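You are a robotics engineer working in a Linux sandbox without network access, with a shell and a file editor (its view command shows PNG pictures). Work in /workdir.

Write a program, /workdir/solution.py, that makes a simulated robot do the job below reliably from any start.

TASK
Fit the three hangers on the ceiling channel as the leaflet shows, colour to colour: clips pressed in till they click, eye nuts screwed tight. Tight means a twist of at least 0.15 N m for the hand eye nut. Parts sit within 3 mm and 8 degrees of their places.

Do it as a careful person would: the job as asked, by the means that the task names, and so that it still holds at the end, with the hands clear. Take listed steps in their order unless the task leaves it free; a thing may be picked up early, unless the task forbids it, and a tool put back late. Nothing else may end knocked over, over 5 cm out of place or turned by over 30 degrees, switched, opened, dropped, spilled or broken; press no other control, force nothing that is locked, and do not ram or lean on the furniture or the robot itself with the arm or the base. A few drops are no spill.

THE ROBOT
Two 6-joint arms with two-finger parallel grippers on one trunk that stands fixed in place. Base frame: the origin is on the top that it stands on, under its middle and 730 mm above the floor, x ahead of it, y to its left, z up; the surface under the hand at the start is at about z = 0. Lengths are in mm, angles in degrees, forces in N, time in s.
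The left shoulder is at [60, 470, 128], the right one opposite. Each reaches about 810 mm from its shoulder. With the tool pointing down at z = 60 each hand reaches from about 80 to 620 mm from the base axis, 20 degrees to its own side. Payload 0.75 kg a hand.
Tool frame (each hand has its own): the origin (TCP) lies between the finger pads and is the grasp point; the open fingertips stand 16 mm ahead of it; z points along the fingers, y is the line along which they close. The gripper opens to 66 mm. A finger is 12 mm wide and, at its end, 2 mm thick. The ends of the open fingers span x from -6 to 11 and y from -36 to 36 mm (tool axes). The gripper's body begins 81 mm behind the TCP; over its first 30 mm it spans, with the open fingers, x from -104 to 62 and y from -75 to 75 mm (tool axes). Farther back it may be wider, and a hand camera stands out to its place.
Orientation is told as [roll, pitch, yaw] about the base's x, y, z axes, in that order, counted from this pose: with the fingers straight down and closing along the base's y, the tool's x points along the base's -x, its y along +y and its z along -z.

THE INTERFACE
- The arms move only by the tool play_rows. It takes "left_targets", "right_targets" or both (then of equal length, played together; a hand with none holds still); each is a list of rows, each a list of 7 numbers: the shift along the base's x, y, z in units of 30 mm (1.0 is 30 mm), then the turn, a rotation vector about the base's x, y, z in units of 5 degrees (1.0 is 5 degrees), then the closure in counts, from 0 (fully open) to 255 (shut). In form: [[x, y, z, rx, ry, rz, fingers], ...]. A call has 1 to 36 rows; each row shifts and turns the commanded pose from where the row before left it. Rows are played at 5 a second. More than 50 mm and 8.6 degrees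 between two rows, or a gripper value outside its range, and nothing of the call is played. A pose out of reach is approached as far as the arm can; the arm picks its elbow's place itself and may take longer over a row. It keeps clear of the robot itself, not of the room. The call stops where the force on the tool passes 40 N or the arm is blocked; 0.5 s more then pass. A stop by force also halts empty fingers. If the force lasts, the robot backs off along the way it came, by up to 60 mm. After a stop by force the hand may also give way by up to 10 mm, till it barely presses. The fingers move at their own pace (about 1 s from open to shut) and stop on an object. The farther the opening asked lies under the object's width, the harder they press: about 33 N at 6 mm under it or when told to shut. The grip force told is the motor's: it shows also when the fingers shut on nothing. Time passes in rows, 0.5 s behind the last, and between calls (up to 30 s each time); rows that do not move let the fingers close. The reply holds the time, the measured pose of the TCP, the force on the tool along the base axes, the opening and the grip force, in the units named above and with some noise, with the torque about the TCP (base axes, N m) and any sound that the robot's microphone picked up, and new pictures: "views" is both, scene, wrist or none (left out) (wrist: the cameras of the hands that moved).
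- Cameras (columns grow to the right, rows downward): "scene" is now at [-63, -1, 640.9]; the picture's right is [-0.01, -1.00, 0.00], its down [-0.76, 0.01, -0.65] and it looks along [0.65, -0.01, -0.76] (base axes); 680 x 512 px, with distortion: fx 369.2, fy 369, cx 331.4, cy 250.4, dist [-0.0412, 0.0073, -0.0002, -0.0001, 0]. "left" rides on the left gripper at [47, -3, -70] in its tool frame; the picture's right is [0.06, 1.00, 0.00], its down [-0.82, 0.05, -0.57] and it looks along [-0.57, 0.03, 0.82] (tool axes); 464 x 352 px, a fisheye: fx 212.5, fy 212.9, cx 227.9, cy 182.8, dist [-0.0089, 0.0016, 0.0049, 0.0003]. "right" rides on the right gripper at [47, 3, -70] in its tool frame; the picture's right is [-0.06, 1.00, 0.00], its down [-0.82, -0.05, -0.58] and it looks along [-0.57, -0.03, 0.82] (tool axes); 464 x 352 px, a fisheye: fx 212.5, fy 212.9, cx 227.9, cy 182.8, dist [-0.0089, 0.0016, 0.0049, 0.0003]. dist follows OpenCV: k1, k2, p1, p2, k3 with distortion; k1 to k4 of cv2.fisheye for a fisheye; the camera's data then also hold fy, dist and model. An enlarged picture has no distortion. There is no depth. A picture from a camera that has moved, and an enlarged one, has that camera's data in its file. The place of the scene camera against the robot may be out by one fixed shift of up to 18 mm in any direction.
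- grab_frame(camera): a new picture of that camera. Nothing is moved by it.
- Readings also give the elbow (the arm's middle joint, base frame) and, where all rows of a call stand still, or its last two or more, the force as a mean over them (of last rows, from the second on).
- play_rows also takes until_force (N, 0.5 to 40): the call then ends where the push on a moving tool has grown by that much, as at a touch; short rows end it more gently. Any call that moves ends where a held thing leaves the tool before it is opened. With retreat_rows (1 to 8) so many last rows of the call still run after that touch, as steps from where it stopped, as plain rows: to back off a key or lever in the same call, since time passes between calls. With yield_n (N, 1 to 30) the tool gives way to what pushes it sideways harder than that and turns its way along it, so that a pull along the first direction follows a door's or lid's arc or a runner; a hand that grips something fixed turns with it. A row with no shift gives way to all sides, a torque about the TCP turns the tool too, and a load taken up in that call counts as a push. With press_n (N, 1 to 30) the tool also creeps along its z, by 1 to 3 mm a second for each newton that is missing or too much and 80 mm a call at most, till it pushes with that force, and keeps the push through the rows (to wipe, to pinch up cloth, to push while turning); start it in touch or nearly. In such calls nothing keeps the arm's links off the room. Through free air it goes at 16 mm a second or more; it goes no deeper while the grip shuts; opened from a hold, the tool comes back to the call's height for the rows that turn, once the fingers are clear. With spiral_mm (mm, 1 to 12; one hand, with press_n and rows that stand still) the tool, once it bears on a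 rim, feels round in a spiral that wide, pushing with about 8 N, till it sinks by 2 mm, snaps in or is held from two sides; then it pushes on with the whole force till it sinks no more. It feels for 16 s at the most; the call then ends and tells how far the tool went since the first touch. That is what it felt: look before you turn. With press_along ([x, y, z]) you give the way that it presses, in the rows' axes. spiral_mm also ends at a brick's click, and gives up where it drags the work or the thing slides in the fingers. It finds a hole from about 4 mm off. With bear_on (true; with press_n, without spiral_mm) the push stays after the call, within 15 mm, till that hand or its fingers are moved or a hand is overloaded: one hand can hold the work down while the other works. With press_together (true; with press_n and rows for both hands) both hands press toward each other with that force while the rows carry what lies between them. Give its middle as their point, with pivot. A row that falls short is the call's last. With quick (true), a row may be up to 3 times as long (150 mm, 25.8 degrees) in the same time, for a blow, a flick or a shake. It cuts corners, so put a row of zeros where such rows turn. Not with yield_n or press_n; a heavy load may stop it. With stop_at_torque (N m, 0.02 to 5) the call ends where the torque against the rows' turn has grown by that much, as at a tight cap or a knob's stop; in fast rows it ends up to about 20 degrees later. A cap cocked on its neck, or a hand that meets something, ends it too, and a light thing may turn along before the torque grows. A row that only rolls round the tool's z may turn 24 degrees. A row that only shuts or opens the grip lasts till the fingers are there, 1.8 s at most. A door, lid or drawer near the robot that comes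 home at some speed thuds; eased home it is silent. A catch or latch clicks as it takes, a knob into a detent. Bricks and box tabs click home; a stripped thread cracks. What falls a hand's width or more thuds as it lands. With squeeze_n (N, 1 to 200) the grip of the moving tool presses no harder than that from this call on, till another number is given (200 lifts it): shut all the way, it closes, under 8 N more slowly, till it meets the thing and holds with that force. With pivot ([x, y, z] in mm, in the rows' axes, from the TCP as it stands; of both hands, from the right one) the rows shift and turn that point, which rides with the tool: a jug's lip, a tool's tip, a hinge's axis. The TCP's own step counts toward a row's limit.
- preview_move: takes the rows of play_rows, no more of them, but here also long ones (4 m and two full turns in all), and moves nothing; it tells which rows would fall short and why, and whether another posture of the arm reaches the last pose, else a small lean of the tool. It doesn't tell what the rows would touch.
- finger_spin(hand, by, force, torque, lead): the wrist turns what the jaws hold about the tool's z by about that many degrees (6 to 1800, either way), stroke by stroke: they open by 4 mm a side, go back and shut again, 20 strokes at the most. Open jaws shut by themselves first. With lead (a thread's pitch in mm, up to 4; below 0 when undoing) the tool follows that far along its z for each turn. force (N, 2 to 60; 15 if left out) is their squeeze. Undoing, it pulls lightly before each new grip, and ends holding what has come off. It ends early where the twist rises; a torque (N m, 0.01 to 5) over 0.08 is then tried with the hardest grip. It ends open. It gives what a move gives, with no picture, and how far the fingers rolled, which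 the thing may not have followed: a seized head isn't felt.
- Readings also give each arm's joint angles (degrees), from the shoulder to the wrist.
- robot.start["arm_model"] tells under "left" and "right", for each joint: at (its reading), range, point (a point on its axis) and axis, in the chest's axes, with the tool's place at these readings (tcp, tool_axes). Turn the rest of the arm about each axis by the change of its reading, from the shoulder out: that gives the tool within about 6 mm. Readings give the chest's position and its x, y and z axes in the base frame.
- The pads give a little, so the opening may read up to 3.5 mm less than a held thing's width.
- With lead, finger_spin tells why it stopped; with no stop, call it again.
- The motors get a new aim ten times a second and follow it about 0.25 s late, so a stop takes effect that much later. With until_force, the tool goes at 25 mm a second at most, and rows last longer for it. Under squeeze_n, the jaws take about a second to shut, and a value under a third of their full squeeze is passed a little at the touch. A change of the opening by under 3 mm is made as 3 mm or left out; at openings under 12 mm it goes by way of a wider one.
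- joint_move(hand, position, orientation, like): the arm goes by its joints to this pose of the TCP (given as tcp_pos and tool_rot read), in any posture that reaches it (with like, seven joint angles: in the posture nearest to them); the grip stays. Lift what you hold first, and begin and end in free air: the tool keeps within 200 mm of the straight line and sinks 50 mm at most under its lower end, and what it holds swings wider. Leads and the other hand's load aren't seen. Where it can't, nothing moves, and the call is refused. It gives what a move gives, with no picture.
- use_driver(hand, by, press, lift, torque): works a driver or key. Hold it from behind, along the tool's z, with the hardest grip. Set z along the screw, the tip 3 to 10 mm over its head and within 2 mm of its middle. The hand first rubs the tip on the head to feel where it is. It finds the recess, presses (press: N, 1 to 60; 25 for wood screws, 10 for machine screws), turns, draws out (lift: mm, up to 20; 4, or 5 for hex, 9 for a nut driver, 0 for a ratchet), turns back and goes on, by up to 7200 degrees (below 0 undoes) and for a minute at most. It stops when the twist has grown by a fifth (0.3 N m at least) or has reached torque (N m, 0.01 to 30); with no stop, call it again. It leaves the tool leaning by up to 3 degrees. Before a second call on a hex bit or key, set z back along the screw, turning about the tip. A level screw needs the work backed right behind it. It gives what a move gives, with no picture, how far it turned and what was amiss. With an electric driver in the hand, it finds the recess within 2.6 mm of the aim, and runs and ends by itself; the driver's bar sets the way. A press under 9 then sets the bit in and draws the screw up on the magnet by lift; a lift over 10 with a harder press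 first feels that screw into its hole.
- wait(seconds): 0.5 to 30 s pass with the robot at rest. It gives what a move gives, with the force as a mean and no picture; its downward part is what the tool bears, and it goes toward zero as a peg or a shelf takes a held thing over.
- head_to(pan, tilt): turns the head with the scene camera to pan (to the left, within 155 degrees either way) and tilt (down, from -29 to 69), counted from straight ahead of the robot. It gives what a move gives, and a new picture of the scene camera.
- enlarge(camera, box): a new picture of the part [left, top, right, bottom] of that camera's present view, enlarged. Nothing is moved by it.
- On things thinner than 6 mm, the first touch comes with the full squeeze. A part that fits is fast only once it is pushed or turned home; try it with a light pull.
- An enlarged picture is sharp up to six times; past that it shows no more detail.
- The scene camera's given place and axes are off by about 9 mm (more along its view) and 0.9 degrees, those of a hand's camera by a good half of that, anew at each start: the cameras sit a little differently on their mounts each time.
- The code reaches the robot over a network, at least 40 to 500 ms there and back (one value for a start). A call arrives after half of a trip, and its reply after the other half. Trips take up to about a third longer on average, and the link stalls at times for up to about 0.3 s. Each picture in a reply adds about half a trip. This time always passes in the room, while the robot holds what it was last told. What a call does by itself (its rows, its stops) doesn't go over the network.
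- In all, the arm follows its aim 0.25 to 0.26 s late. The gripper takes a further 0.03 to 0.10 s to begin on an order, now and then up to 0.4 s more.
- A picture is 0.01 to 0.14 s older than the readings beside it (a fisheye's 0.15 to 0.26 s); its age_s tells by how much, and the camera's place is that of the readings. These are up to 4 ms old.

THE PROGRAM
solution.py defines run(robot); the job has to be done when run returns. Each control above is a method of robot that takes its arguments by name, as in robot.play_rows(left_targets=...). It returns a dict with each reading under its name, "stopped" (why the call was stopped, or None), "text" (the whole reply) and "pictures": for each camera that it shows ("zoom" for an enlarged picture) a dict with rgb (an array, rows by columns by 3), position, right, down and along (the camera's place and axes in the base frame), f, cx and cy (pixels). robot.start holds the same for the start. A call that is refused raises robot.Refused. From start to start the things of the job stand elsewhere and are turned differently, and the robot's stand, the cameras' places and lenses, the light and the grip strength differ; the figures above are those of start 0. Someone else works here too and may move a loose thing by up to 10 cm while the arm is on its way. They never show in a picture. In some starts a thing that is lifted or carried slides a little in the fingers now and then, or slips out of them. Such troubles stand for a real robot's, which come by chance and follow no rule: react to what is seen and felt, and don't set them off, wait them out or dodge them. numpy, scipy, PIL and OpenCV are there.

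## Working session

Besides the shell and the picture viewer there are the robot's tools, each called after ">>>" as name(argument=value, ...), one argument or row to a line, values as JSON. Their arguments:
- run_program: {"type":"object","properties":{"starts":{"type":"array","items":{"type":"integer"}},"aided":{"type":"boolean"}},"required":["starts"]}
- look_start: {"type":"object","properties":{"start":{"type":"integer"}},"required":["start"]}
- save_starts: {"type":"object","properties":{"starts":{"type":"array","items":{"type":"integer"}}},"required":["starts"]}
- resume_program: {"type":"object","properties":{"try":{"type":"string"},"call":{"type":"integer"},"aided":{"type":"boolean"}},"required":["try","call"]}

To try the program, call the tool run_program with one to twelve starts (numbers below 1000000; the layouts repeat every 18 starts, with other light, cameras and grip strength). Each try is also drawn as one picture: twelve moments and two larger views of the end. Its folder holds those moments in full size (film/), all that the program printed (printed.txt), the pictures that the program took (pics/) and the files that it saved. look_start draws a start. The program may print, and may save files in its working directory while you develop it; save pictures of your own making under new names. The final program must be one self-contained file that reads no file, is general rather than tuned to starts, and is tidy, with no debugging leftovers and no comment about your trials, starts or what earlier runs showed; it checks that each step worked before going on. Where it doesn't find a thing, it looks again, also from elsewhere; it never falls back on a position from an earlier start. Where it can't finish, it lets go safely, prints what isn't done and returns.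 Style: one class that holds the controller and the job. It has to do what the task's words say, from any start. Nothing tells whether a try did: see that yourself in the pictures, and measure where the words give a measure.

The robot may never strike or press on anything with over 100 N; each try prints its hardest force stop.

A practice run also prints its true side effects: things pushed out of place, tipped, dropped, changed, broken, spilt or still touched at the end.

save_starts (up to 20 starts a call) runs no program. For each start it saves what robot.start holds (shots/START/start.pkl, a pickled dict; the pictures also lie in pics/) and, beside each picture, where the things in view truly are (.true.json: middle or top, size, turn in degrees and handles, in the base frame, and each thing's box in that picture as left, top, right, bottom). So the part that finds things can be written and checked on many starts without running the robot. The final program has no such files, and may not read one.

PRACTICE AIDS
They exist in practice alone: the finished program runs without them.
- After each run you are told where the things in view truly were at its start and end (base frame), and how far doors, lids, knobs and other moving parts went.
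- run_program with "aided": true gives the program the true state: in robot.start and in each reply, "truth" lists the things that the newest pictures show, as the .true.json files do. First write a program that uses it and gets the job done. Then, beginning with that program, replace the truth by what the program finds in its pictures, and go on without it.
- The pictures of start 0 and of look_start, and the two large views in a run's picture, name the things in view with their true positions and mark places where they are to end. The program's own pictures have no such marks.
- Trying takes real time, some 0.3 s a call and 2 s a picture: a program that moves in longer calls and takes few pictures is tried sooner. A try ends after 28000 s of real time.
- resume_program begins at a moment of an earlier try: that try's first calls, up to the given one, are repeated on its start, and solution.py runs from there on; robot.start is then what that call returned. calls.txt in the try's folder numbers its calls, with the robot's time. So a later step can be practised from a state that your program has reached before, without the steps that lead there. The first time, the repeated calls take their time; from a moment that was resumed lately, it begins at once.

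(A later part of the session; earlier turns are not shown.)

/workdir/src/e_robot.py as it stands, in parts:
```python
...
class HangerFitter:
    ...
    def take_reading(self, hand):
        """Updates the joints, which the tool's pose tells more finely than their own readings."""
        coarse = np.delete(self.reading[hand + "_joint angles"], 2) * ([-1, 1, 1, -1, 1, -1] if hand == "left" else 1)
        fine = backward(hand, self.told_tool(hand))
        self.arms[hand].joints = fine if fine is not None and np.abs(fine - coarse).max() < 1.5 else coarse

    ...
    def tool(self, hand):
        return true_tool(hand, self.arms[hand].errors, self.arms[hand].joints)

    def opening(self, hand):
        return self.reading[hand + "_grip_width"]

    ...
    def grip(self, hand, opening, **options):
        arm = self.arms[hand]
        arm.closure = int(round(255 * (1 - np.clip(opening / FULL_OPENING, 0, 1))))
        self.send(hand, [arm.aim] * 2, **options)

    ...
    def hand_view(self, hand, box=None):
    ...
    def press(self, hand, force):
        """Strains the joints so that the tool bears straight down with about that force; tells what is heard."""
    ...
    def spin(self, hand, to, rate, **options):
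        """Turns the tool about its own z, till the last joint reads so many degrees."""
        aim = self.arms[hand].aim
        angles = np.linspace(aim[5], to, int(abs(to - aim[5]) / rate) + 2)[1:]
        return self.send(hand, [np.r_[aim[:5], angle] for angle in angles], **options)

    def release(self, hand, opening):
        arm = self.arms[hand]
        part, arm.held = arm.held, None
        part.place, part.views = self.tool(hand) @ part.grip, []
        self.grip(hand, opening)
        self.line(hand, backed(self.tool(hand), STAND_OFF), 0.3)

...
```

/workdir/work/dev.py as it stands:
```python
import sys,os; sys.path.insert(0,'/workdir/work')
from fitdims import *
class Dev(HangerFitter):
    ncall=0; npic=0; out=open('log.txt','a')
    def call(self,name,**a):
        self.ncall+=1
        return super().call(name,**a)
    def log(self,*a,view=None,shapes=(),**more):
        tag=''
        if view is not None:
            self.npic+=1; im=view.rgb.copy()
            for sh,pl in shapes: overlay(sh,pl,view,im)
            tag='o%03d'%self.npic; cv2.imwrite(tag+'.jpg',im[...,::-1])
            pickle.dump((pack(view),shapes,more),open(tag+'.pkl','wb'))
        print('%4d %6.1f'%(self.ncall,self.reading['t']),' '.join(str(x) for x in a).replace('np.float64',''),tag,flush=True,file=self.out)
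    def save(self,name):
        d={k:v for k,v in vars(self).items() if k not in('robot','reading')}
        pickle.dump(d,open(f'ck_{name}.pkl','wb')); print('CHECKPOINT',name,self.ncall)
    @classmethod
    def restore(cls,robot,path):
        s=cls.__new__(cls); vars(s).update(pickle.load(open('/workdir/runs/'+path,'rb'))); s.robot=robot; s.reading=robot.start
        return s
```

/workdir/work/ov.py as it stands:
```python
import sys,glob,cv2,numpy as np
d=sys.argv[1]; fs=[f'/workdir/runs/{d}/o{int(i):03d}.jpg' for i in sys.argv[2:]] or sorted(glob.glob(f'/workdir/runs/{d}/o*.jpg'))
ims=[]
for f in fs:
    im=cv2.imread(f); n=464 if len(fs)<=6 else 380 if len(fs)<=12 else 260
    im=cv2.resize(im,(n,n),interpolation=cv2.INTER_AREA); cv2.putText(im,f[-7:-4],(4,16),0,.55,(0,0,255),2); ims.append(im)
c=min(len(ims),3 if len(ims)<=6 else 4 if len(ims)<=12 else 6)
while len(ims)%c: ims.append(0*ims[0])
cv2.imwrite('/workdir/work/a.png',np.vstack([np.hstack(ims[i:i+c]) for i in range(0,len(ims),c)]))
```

```bash
cd /workdir; grep -v "travel\|sight\|plan\|spin" runs/025_start2/log.txt | cut -c1-150 | sed 's/  */ /g' | grep -v " press 5 \| press 0 " | tail -70; python3 work/ov.py 025_start2 $(ls runs/025_start2/o*.jpg | tail -6 | sed 's/.*o0*\([0-9]*\).jpg/\1/')
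```

```text
 31 91.4 hop [-0.26 -0.09 -0.35 0.06 -0.1 0.45] [0.8, -0.8, 0.3] 
 32 93.0 closed 38.9 29.3 [-0.36 -0.39 0.66 -0.07 -0.24 0.47] 
 36 101.9 grip clip [ 0.58 0.35 -0.6 0.26 0.38 0.16] 0.81 o002
 62 170.3 inspect clip [-0.16 -0.09 1.47] tilt 0.4 fit 0.75 edges 0.88 o003
 66 179.2 hop [-0.63 -0.39 -2.73 -0.31 0.24 0.04] [1.1, 0.5, 1.8] 
 67 181.9 hop [ 1.25 1.03 0.31 0.08 -0.31 -0.17] [-0.5, -0.9, 1.0] 
 68 184.6 hop [-1.43 -0.68 -0.67 -0.04 0.09 0.04] [0.0, 0.9, 1.0] 
 69 187.4 hop [ 0.17 -0.68 1.05 -0.29 -0.12 0.23] [0.3, -0.3, -0.2] 
 70 189.2 closed 38.9 28.5 [-0.03 -0.48 1.25 -0.16 -0.09 0.23] 
 74 194.6 grip clip [-0.24 0.55 0.77 0.08 -0.27 0.37] 0.89 o004
 75 194.6 aim [ 0.11 1.35 0.34 0.02 -0.21 0.07] 0.89 o005
 77 200.9 hop [-0.48 -0.3 0.2 0.21 0.16 0.09] [-0.2, 0.1, 0.3] 
 78 203.6 attempt [0. 0. 0.] [ 0.02 0.53 -15.45 -0.07 0.25 -0.55] [0.4, 0.7, 0.5] 
 80 206.3 down [-0.09 -0.22 2.64 -0.01 0.08 0.21] 
 81 207.4 press 6 [ 289.53 -116.18 42.81] [-0.6, -0.5, 8.0] 
 82 208.6 press 10 [ 289.53 -116.07 42.81] [-2.0, -1.4, 9.2] 
 83 209.7 press 14 [ 289.53 -116.28 42.71] [-0.2, 0.1, 12.9] 
 84 210.8 press 18 [ 289.64 -116.38 42.71] [0.2, 0.7, 15.9] 
 85 212.0 press 22 [ 289.53 -116.87 41.51] [0.0, 0.2, 20.7] snap 
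 86 213.1 press 25 [ 289.53 -116.87 41.51] [0.3, 0.5, 26.1] 
 86 213.1 left [ 0.11 -0.54 1.26 0.22 0.09 -0.38] 
 88 215.3 press -3 [ 289.24 -116.78 41.58] [-0.9, 0.1, -2.7] 
 88 215.3 pulled [-0.23 -0.49 1.33 0.12 0.19 -0.38] 
 96 234.0 inspect damper [0.54 0.41 0.96] tilt 0.4 fit 0.67 edges 0.53 o006
 100 242.9 hop [-0.39 -0.14 -1.15 -0.22 0.37 0.04] [-0.3, -0.6, 0.6] 
 101 245.7 closed 28.8 7.0 [-0.69 -0.34 -0.25 -0.22 0.51 -0.06] 
 105 250.4 grip damper [ 0.13 0.33 -0.35 0.39 0.27 -0. ] 0.78 o007
 116 275.4 inspect damper [-1.57 -0.18 1.88] tilt 0.1 fit 0.78 edges 0.78 o008
 120 284.1 hop [ 0.08 0.04 -1.54 -0.33 0.36 0.02] [0.4, 0.1, 1.5] 
 121 286.8 hop [-0.21 0.25 -2.49 0.07 0.3 -0.04] [-0.7, -0.5, 0.4] 
 122 289.6 hop [ 0. -0.24 -0.32 0.24 0.07 -0.02] [0.2, -0.1, 1.3] 
 123 292.3 closed 28.6 7.6 [ 0.18 1.67 3.55 0.72 -0.11 -0.03] 
 127 297.6 grip damper [ -9.12 0.48 10.75 -0.11 -20.54 -0.02] 0.49 o009
 128 297.6 aim [-0.89 -0.87 1.87 -0.05 0.1 -0.68] 0.95 o010
 130 305.4 hop [ 0.35 0.07 -1.29 -0.16 0.22 -0.16] [0.0, 0.6, 1.0] 
 131 308.1 attempt [0. 0. 0.] [ -0.11 0.16 -33.77 0.14 0.33 0.23] [-0.2, 0.4, 0.6] 
 133 310.9 down [-0.63 0.01 21.91 -0.09 -0.05 -0.07] [0.5, 1.2, 3.0] 
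 134 312.4 down [ 0.53 2.7 13.12 0.8 -0.17 0.01] [0.6, 2.3, 5.4] 
 135 314.0 down [ 0.49 2.21 9.79 0.84 -0.63 0.14] [0.1, 1.8, 13.7] 
 136 315.2 left [ 0.37 2.41 9.28 0.84 -0.63 0.04] 
 143 326.8 inspect nut [-1.12 0.75 -0.76] tilt 98.8 fit 0.55 edges 0.64 o011
 147 336.4 hop [ 0.02 1.29 -0.07 0.36 0.03 0.59] [-1.8, 0.4, 5.7] 
 148 339.1 hop [-0.58 -0.33 -0.23 -0.19 -0.15 -0.56] [0.2, 1.0, 5.1] 
 149 340.7 closed 4.6 28.9 [ 0.51 0.7 0.15 0.15 -0.3 -0.51] 
 153 350.1 grip nut [-0.33 0.82 0.02 -0.34 -0.66 0.63] 0.62 o012
 163 368.4 inspect nut [ 0.47 -0.54 1.94] tilt 0.6 fit 0.61 edges 0.63 o013
 167 378.1 hop [ 0.49 0.55 -0.48 0.22 0.13 0.06] [-0.2, -0.5, 0.8] 
 168 379.6 closed 5.0 29.0 [0.4 0.23 0.2 0.12 0.24 0.06] 
 172 386.3 grip nut [-0.74 -0.08 -0.18 0.41 -0.37 0.08] 0.64 o014
 173 386.3 aim [ 0.08 -0.1 0.03 -0.02 -0.06 -0.02] 0.23 o015
 175 393.1 hop [ 2.24 2.3 -0.61 0.32 -0.11 0.08] [-1.4, -1.7, 2.6] 
 176 395.8 hop [-1.8 -2.25 0.68 -0.45 0.55 -0.15] [0.5, 0.7, 0.3] 
 177 398.6 hop [-1.23 1.17 2.25 0.57 0.21 0.06] [-0.7, -0.6, 0.0] 
 178 401.3 hop [ 0.63 -1.46 -1.29 -0.23 0.09 0.19] [-0.5, -0.3, 0.9] 
 179 404.1 hop [-0.14 -0.16 0.09 -0.05 0.22 -0.23] [0.0, -0.2, -0.4] 
 182 409.1 probe (0, 0) [0.22 0.1 9.1 ] [-0.53 -2.53 1.06 -1.15 0.36 -0.01] 
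 187 416.4 probe (0, 0) [1.16 0.63 8.81] [-0.66 -2.48 0.54 -1.29 0.38 -0. ] 
 191 422.5 probe (3, 0) [2.57 0.77 8.83] [ 2.75 -2.57 0.66 -1.57 -0.23 0.12] 
 196 429.9 probe (1.5, 0) [ 1.03 -0.83 8.11] [ 0.21 -2.9 0.37 -1.3 0.24 0. ] 
 201 437.2 probe (-1.5, 0) [-0.35 0.52 8.36] [-3.5 -4.91 -3.4 -1.72 0.93 -0.09] 
 205 443.3 probe (-3, 0) [-2.56 -0.11 8.45] [-3.87 -3.2 -0.76 -1.11 0.91 0.28] 
 209 449.5 probe (0, 3) [0.53 2.55 8.35] [-0.71 -0.06 0.17 -1.25 0.66 -0.13] 
 214 456.7 probe (0, 1.5) [-0.05 2.16 9.21] [-1.56 -3.16 -4.22 -1.94 0.88 -0.09] 
 218 462.9 probe (0, -1.5) [ 0.95 -0.94 8.9 ] [-1.58 -4.96 0.36 -1.36 0.32 -0.09] 
 223 470.2 probe (0, -3) [ 1.02 -2.57 8.26] [-1.85 -7.43 -4.15 -2.18 0.56 -0.06] 
 227 476.3 probe (0, 0) [0.53 0.94 9.45] [-0.09 -2.35 -0.18 -1.42 0.4 -0.1 ] 
 231 479.7 on o016
 249 502.4 press -3 [ 281.53 -124.01 99.73] [0.9, 0.9, 0.1] 
 250 503.5 press -5 [ 281.72 -123.6 99.86] [0.1, 0.7, -1.7] 
 251 503.5 on o017
```

View /workdir/work/a.png

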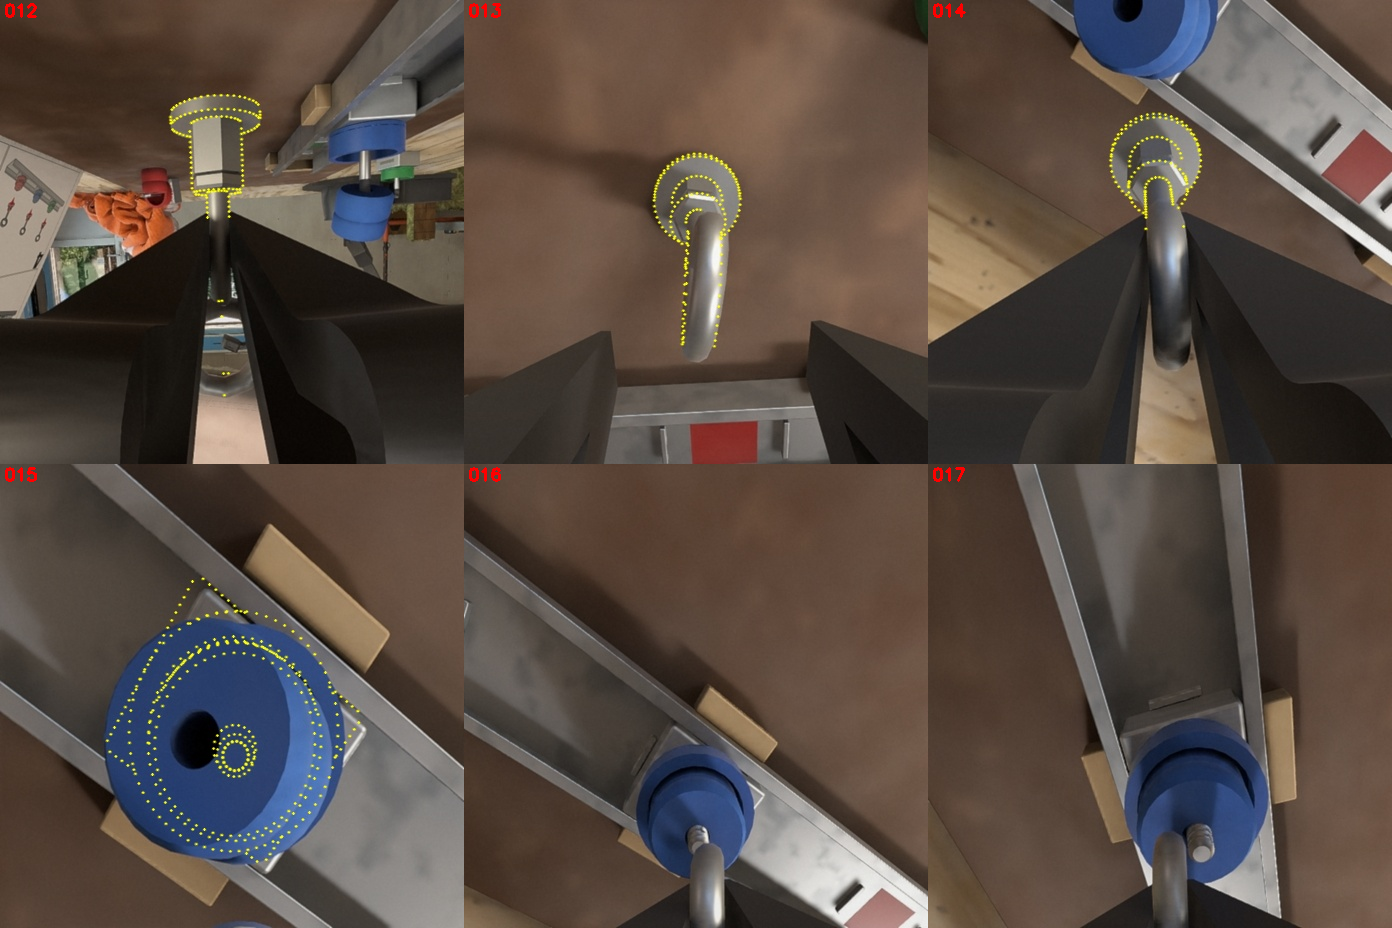

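```bash
cd /workdir; cp work/a.png work/b.png; python3 - <<'E'
import cv2,numpy as np
cv2.imwrite('work/c.png',np.hstack([cv2.resize(cv2.imread(f'runs/025_start2/o00{i}.jpg'),(464,464)) for i in (7,8,9)]))
E
```

```text
(no output)
```

View /workdir/work/c.png

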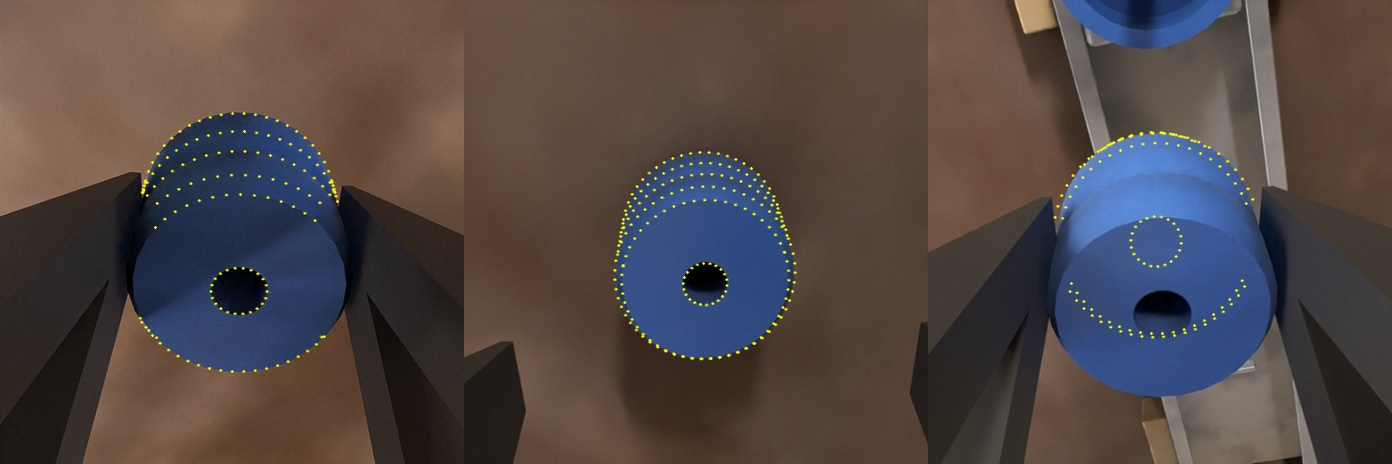

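```bash
cd /workdir; cat > solution.py <<'E'
import sys; sys.path.insert(0,'/workdir/work')
from dev import *
def run(robot):
    s=Dev.restore(robot,'025_start1/ck_turned.pkl'); p,goal=s.plan_,s.goal_; h=p.hand; arm=s.arms[h]; part=arm.held
    s.take_reading(h); total=320; done=False
    for k in range(12):
        s.press(h,0); s.grip(h,44); s.spin(h,-15,20); s.grip(h,0); s.press(h,3); a0=arm.joints[5]
        for to in (range(15,166,30) if k<5 else range(-5,166,10)):
            r=s.spin(h,to,10)
            s.log('spin',k,round(total+arm.joints[5]-a0),round(to-arm.joints[5],1),gap(goal,s.tool(h)@part.grip)[:3],r[h+'_force'],r[h+'_moment'],s.opening(h),r[h+'_grasp_force'],r.get('heard'))
            if r[h+'_moment'][2]>0.45 or s.opening(h)>8: done=True; break
        total+=arm.joints[5]-a0
        if done: break
    s.spin(h,arm.joints[5]-2,5); s.release(h,44)
    s.log('on',view=s.hand_view(h,(130,30,330,230)))
E
```

```text
(no output)
```

>>> resume_program(
  try="025_start1",
  call=244,
)

```text
start 1: the program ran to its end; ended at 737 s after 99 calls; force stops 0; side effects: none; picture: runs/026_start1/film.png
truly, at the start (base frame, mm): rubber damper middle [457.0, -141.0, 28.0], turned 102.0 degrees; rubber damper middle [491.0, -205.0, 28.0], turned -17.0 degrees; rubber damper middle [465.0, 44.0, 28.0], turned -98.0 degrees; hanger clip middle [199.0, -86.0, 36.0], turned 15.0 degrees; hand eye nut middle [204.0, -363.0, 20.0], turned 66.0 degrees; hanger clip middle [418.0, 302.0, 36.0], turned -17.0 degrees; hand eye nut middle [451.0, -430.0, 22.0], turned 158.0 degrees; hanger clip middle [325.0, 156.0, 36.0], turned -132.0 degrees; hand eye nut middle [341.0, -469.0, 22.0], turned 102.0 degrees; orange work t-shirt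 middle [542.0, 449.0, 44.0], its own corners (two of the hem, then the upper outer ends) [[550.0, 355.0, 4.0], [523.0, 459.0, 2.0], [671.0, 368.0, 12.0], [483.0, 380.0, 1.0]], the middle of its top edge [574.0, 559.0, 4.0], 12% lying open
truly, at the end (base frame, mm): rubber damper middle [457.0, -141.0, 28.0], turned 103.0 degrees; rubber damper middle [278.0, -94.0, 52.0], turned -4.0 degrees; rubber damper middle [465.0, 44.0, 28.0], turned -98.0 degrees; hanger clip middle [199.0, -86.0, 36.0], turned 15.0 degrees; hand eye nut middle [278.0, -93.0, 105.0], turned -32.0 degrees; hanger clip middle [278.0, -93.0, 46.0], turned 90.0 degrees; hand eye nut middle [452.0, -430.0, 22.0], turned 159.0 degrees; hanger clip middle [325.0, 156.0, 36.0], turned -132.0 degrees; hand eye nut middle [341.0, -469.0, 22.0], turned 102.0 degrees; ceiling channel middle [278.0, -93.0, 24.0], turned -90.0 degrees; hanger kit board middle [348.0, -93.0, 14.0], turned -90.0 degrees; hanger leaflet middle [629.0, -78.0, 133.0], turned -90.0 degrees; orange work t-shirt middle [542.0, 449.0, 44.0], its own corners (two of the hem, then the upper outer ends) [[550.0, 355.0, 4.0], [523.0, 459.0, 2.0], [671.0, 368.0, 12.0], [483.0, 380.0, 1.0]], the middle of its top edge [574.0, 559.0, 4.0], 12% lying open
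```

```bash
cd /workdir; grep spin runs/026_start1/log.txt | sed 's/  */ /g' | cut -c1-130 | awk 'NR%2==0 || NR>48'
```

```text
 251 580.1 spin 0 379 0.6 [-0.67 -1.34 4.22] [-0.1, 0.0, -0.2] [0.02, 0.06, 0.03] 5.0 33.0 None 
 253 583.7 spin 0 439 0.7 [-1.77 -1.48 4.31] [0.3, -1.4, 0.3] [0.07, 0.09, 0.04] 5.0 33.0 None 
 255 587.3 spin 0 499 0.4 [-1.87 -1.02 4.02] [-1.4, -0.9, -0.3] [0.09, 0.03, 0.04] 5.0 32.7 None 
 262 600.4 spin 1 559 0.4 [-1.57 -1.92 3.41] [-0.2, 0.2, 2.1] [0.1, 0.05, 0.06] 5.3 33.2 None 
 264 603.9 spin 1 619 0.3 [-1.99 -1.74 3.2 ] [0.2, 0.9, 0.4] [0.11, 0.03, 0.04] 5.3 33.1 None 
 266 607.4 spin 1 679 0.6 [-2.01 -0.8 3.32] [0.2, 0.0, 1.0] [0.11, 0.04, 0.02] 5.3 32.9 None 
 273 620.7 spin 2 738 0.9 [-1.73 -2.15 2.6 ] [-0.6, -0.1, 0.9] [-0.05, 0.06, 0.04] 5.3 33.0 None 
 275 624.3 spin 2 798 0.5 [-2.34 -1.24 2.2 ] [-0.9, -0.4, -0.3] [0.19, 0.01, 0.05] 5.3 33.1 None 
 277 627.8 spin 2 858 0.6 [-2.31 -0.5 2.22] [-0.4, 0.5, 1.1] [0.14, 0.02, 0.03] 5.3 33.3 None 
 284 641.1 spin 3 917 0.6 [-1.23 -1.72 1.7 ] [1.0, 1.0, 3.2] [-0.01, 0.1, 0.06] 5.0 32.7 None 
 286 644.8 spin 3 977 0.5 [-2.03 -1.64 1.5 ] [0.9, 1.3, 2.2] [0.1, 0.04, 0.06] 5.0 33.6 None 
 288 648.5 spin 3 1038 0.3 [-2.03 -1.44 1.21] [1.0, 0.8, 3.7] [-0.03, 0.04, 0.07] 5.0 33.2 None 
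 295 661.6 spin 4 1097 0.4 [-1.89 -2.28 1.69] [-0.8, 0.5, 1.3] [-0.03, 0.14, 0.03] 5.3 32.7 None 
 297 665.2 spin 4 1157 0.3 [-2.86 -1.12 1.5 ] [0.3, 1.8, -0.2] [0.07, 0.11, 0.03] 5.3 32.8 None 
 299 668.8 spin 4 1217 0.5 [-2.3 -0.33 1.51] [0.3, 0.9, 0.5] [0.06, -0.02, 0.07] 5.3 33.2 None 
 306 681.2 spin 5 1236 0.7 [-0.54 -1.52 1.32] [0.1, 0.3, 1.2] [0.01, 0.05, 0.03] 5.0 32.3 None 
 308 684.0 spin 5 1256 0.6 [-0.72 -1.7 1.31] [0.5, 1.1, 2.9] [-0.07, 0.11, 0.05] 5.0 32.6 None 
 310 686.8 spin 5 1276 0.4 [-1.23 -1.82 1.3 ] [0.5, 0.7, 2.4] [-0.03, 0.1, 0.02] 5.0 33.1 None 
 312 689.8 spin 5 1296 0.4 [-1.78 -1.96 1.27] [0.3, 1.4, 1.4] [0.03, 0.05, 0.07] 5.0 32.7 None 
 314 692.5 spin 5 1316 0.4 [-2.06 -1.97 1.23] [0.5, 1.2, 0.3] [0.04, 0.15, 0.05] 5.0 33.1 None 
 316 695.4 spin 5 1336 0.5 [-2.41 -1.92 1.2 ] [-0.6, -0.9, -0.2] [0.08, 0.02, 0.06] 5.0 33.6 None 
 318 698.2 spin 5 1356 0.7 [-1.96 -1.8 0.96] [1.0, 0.6, 1.3] [0.09, 0.08, 0.06] 5.0 33.2 None 
 320 701.0 spin 5 1376 0.7 [-1.91 -1.64 0.83] [1.7, 0.3, 2.2] [0.02, 0.03, 0.04] 5.0 33.3 None 
 322 703.8 spin 5 1396 0.6 [-2.03 -1.51 0.81] [1.0, 0.8, 2.4] [-0.03, 0.06, 0.04] 5.0 33.2 None 
 328 714.7 spin 6 1405 0.7 [-0.74 -1.86 1.01] [-0.4, -1.3, 0.7] [-0.01, 0.02, 0.05] 5.3 32.9 None 
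 329 716.0 spin 6 1415 0.6 [-1.07 -2.05 1.11] [-1.5, -0.9, 2.5] [0.05, 0.08, 0.07] 5.3 32.9 None 
 330 717.4 spin 6 1425 0.6 [-1.28 -2.1 1.11] [-1.1, -1.1, 0.1] [0.06, 0.02, 0.09] 5.3 33.1 None 
 331 719.0 spin 6 1435 0.7 [-1.46 -2.21 1.11] [-0.7, -1.2, -0.2] [0.04, 0.08, 0.15] 5.3 33.1 None 
 332 720.4 spin 6 1445 0.9 [-1.41 -2.24 1.2 ] [-1.0, -1.3, 0.6] [0.1, 0.03, 0.27] 5.3 33.1 None 
 333 721.9 spin 6 1455 1.0 [-1.79 -2.19 1.19] [-0.5, -1.3, -1.0] [0.12, 0.07, 0.33] 5.3 32.7 None 
 334 723.3 spin 6 1465 1.2 [-1.67 -2.16 1.28] [1.0, -0.5, 0.7] [0.09, 0.06, 0.37] 5.3 33.1 None 
 335 724.8 spin 6 1475 1.3 [-1.45 -2.07 1.17] [1.4, -0.8, 2.2] [0.09, 0.1, 0.33] 5.3 32.9 None 
 336 726.2 spin 6 1485 0.8 [-0.94 -1.99 1.05] [0.7, 0.1, 2.6] [0.03, 0.07, 0.23] 5.3 33.0 None 
 337 727.5 spin 6 1495 1.1 [-0.45 -2.06 0.73] [0.9, 0.2, 2.7] [0.05, -0.01, 0.26] 5.6 32.4 None 
 338 728.9 spin 6 1505 1.2 [-0.49 -2.32 0.81] [0.4, -0.4, 2.2] [0.12, 0.01, 0.38] 5.6 32.5 None 
 339 730.3 spin 6 1514 1.6 [-0.79 -3.06 0.78] [0.1, -1.8, 0.9] [0.17, 0.03, 0.62] 7.3 33.4 None 
```

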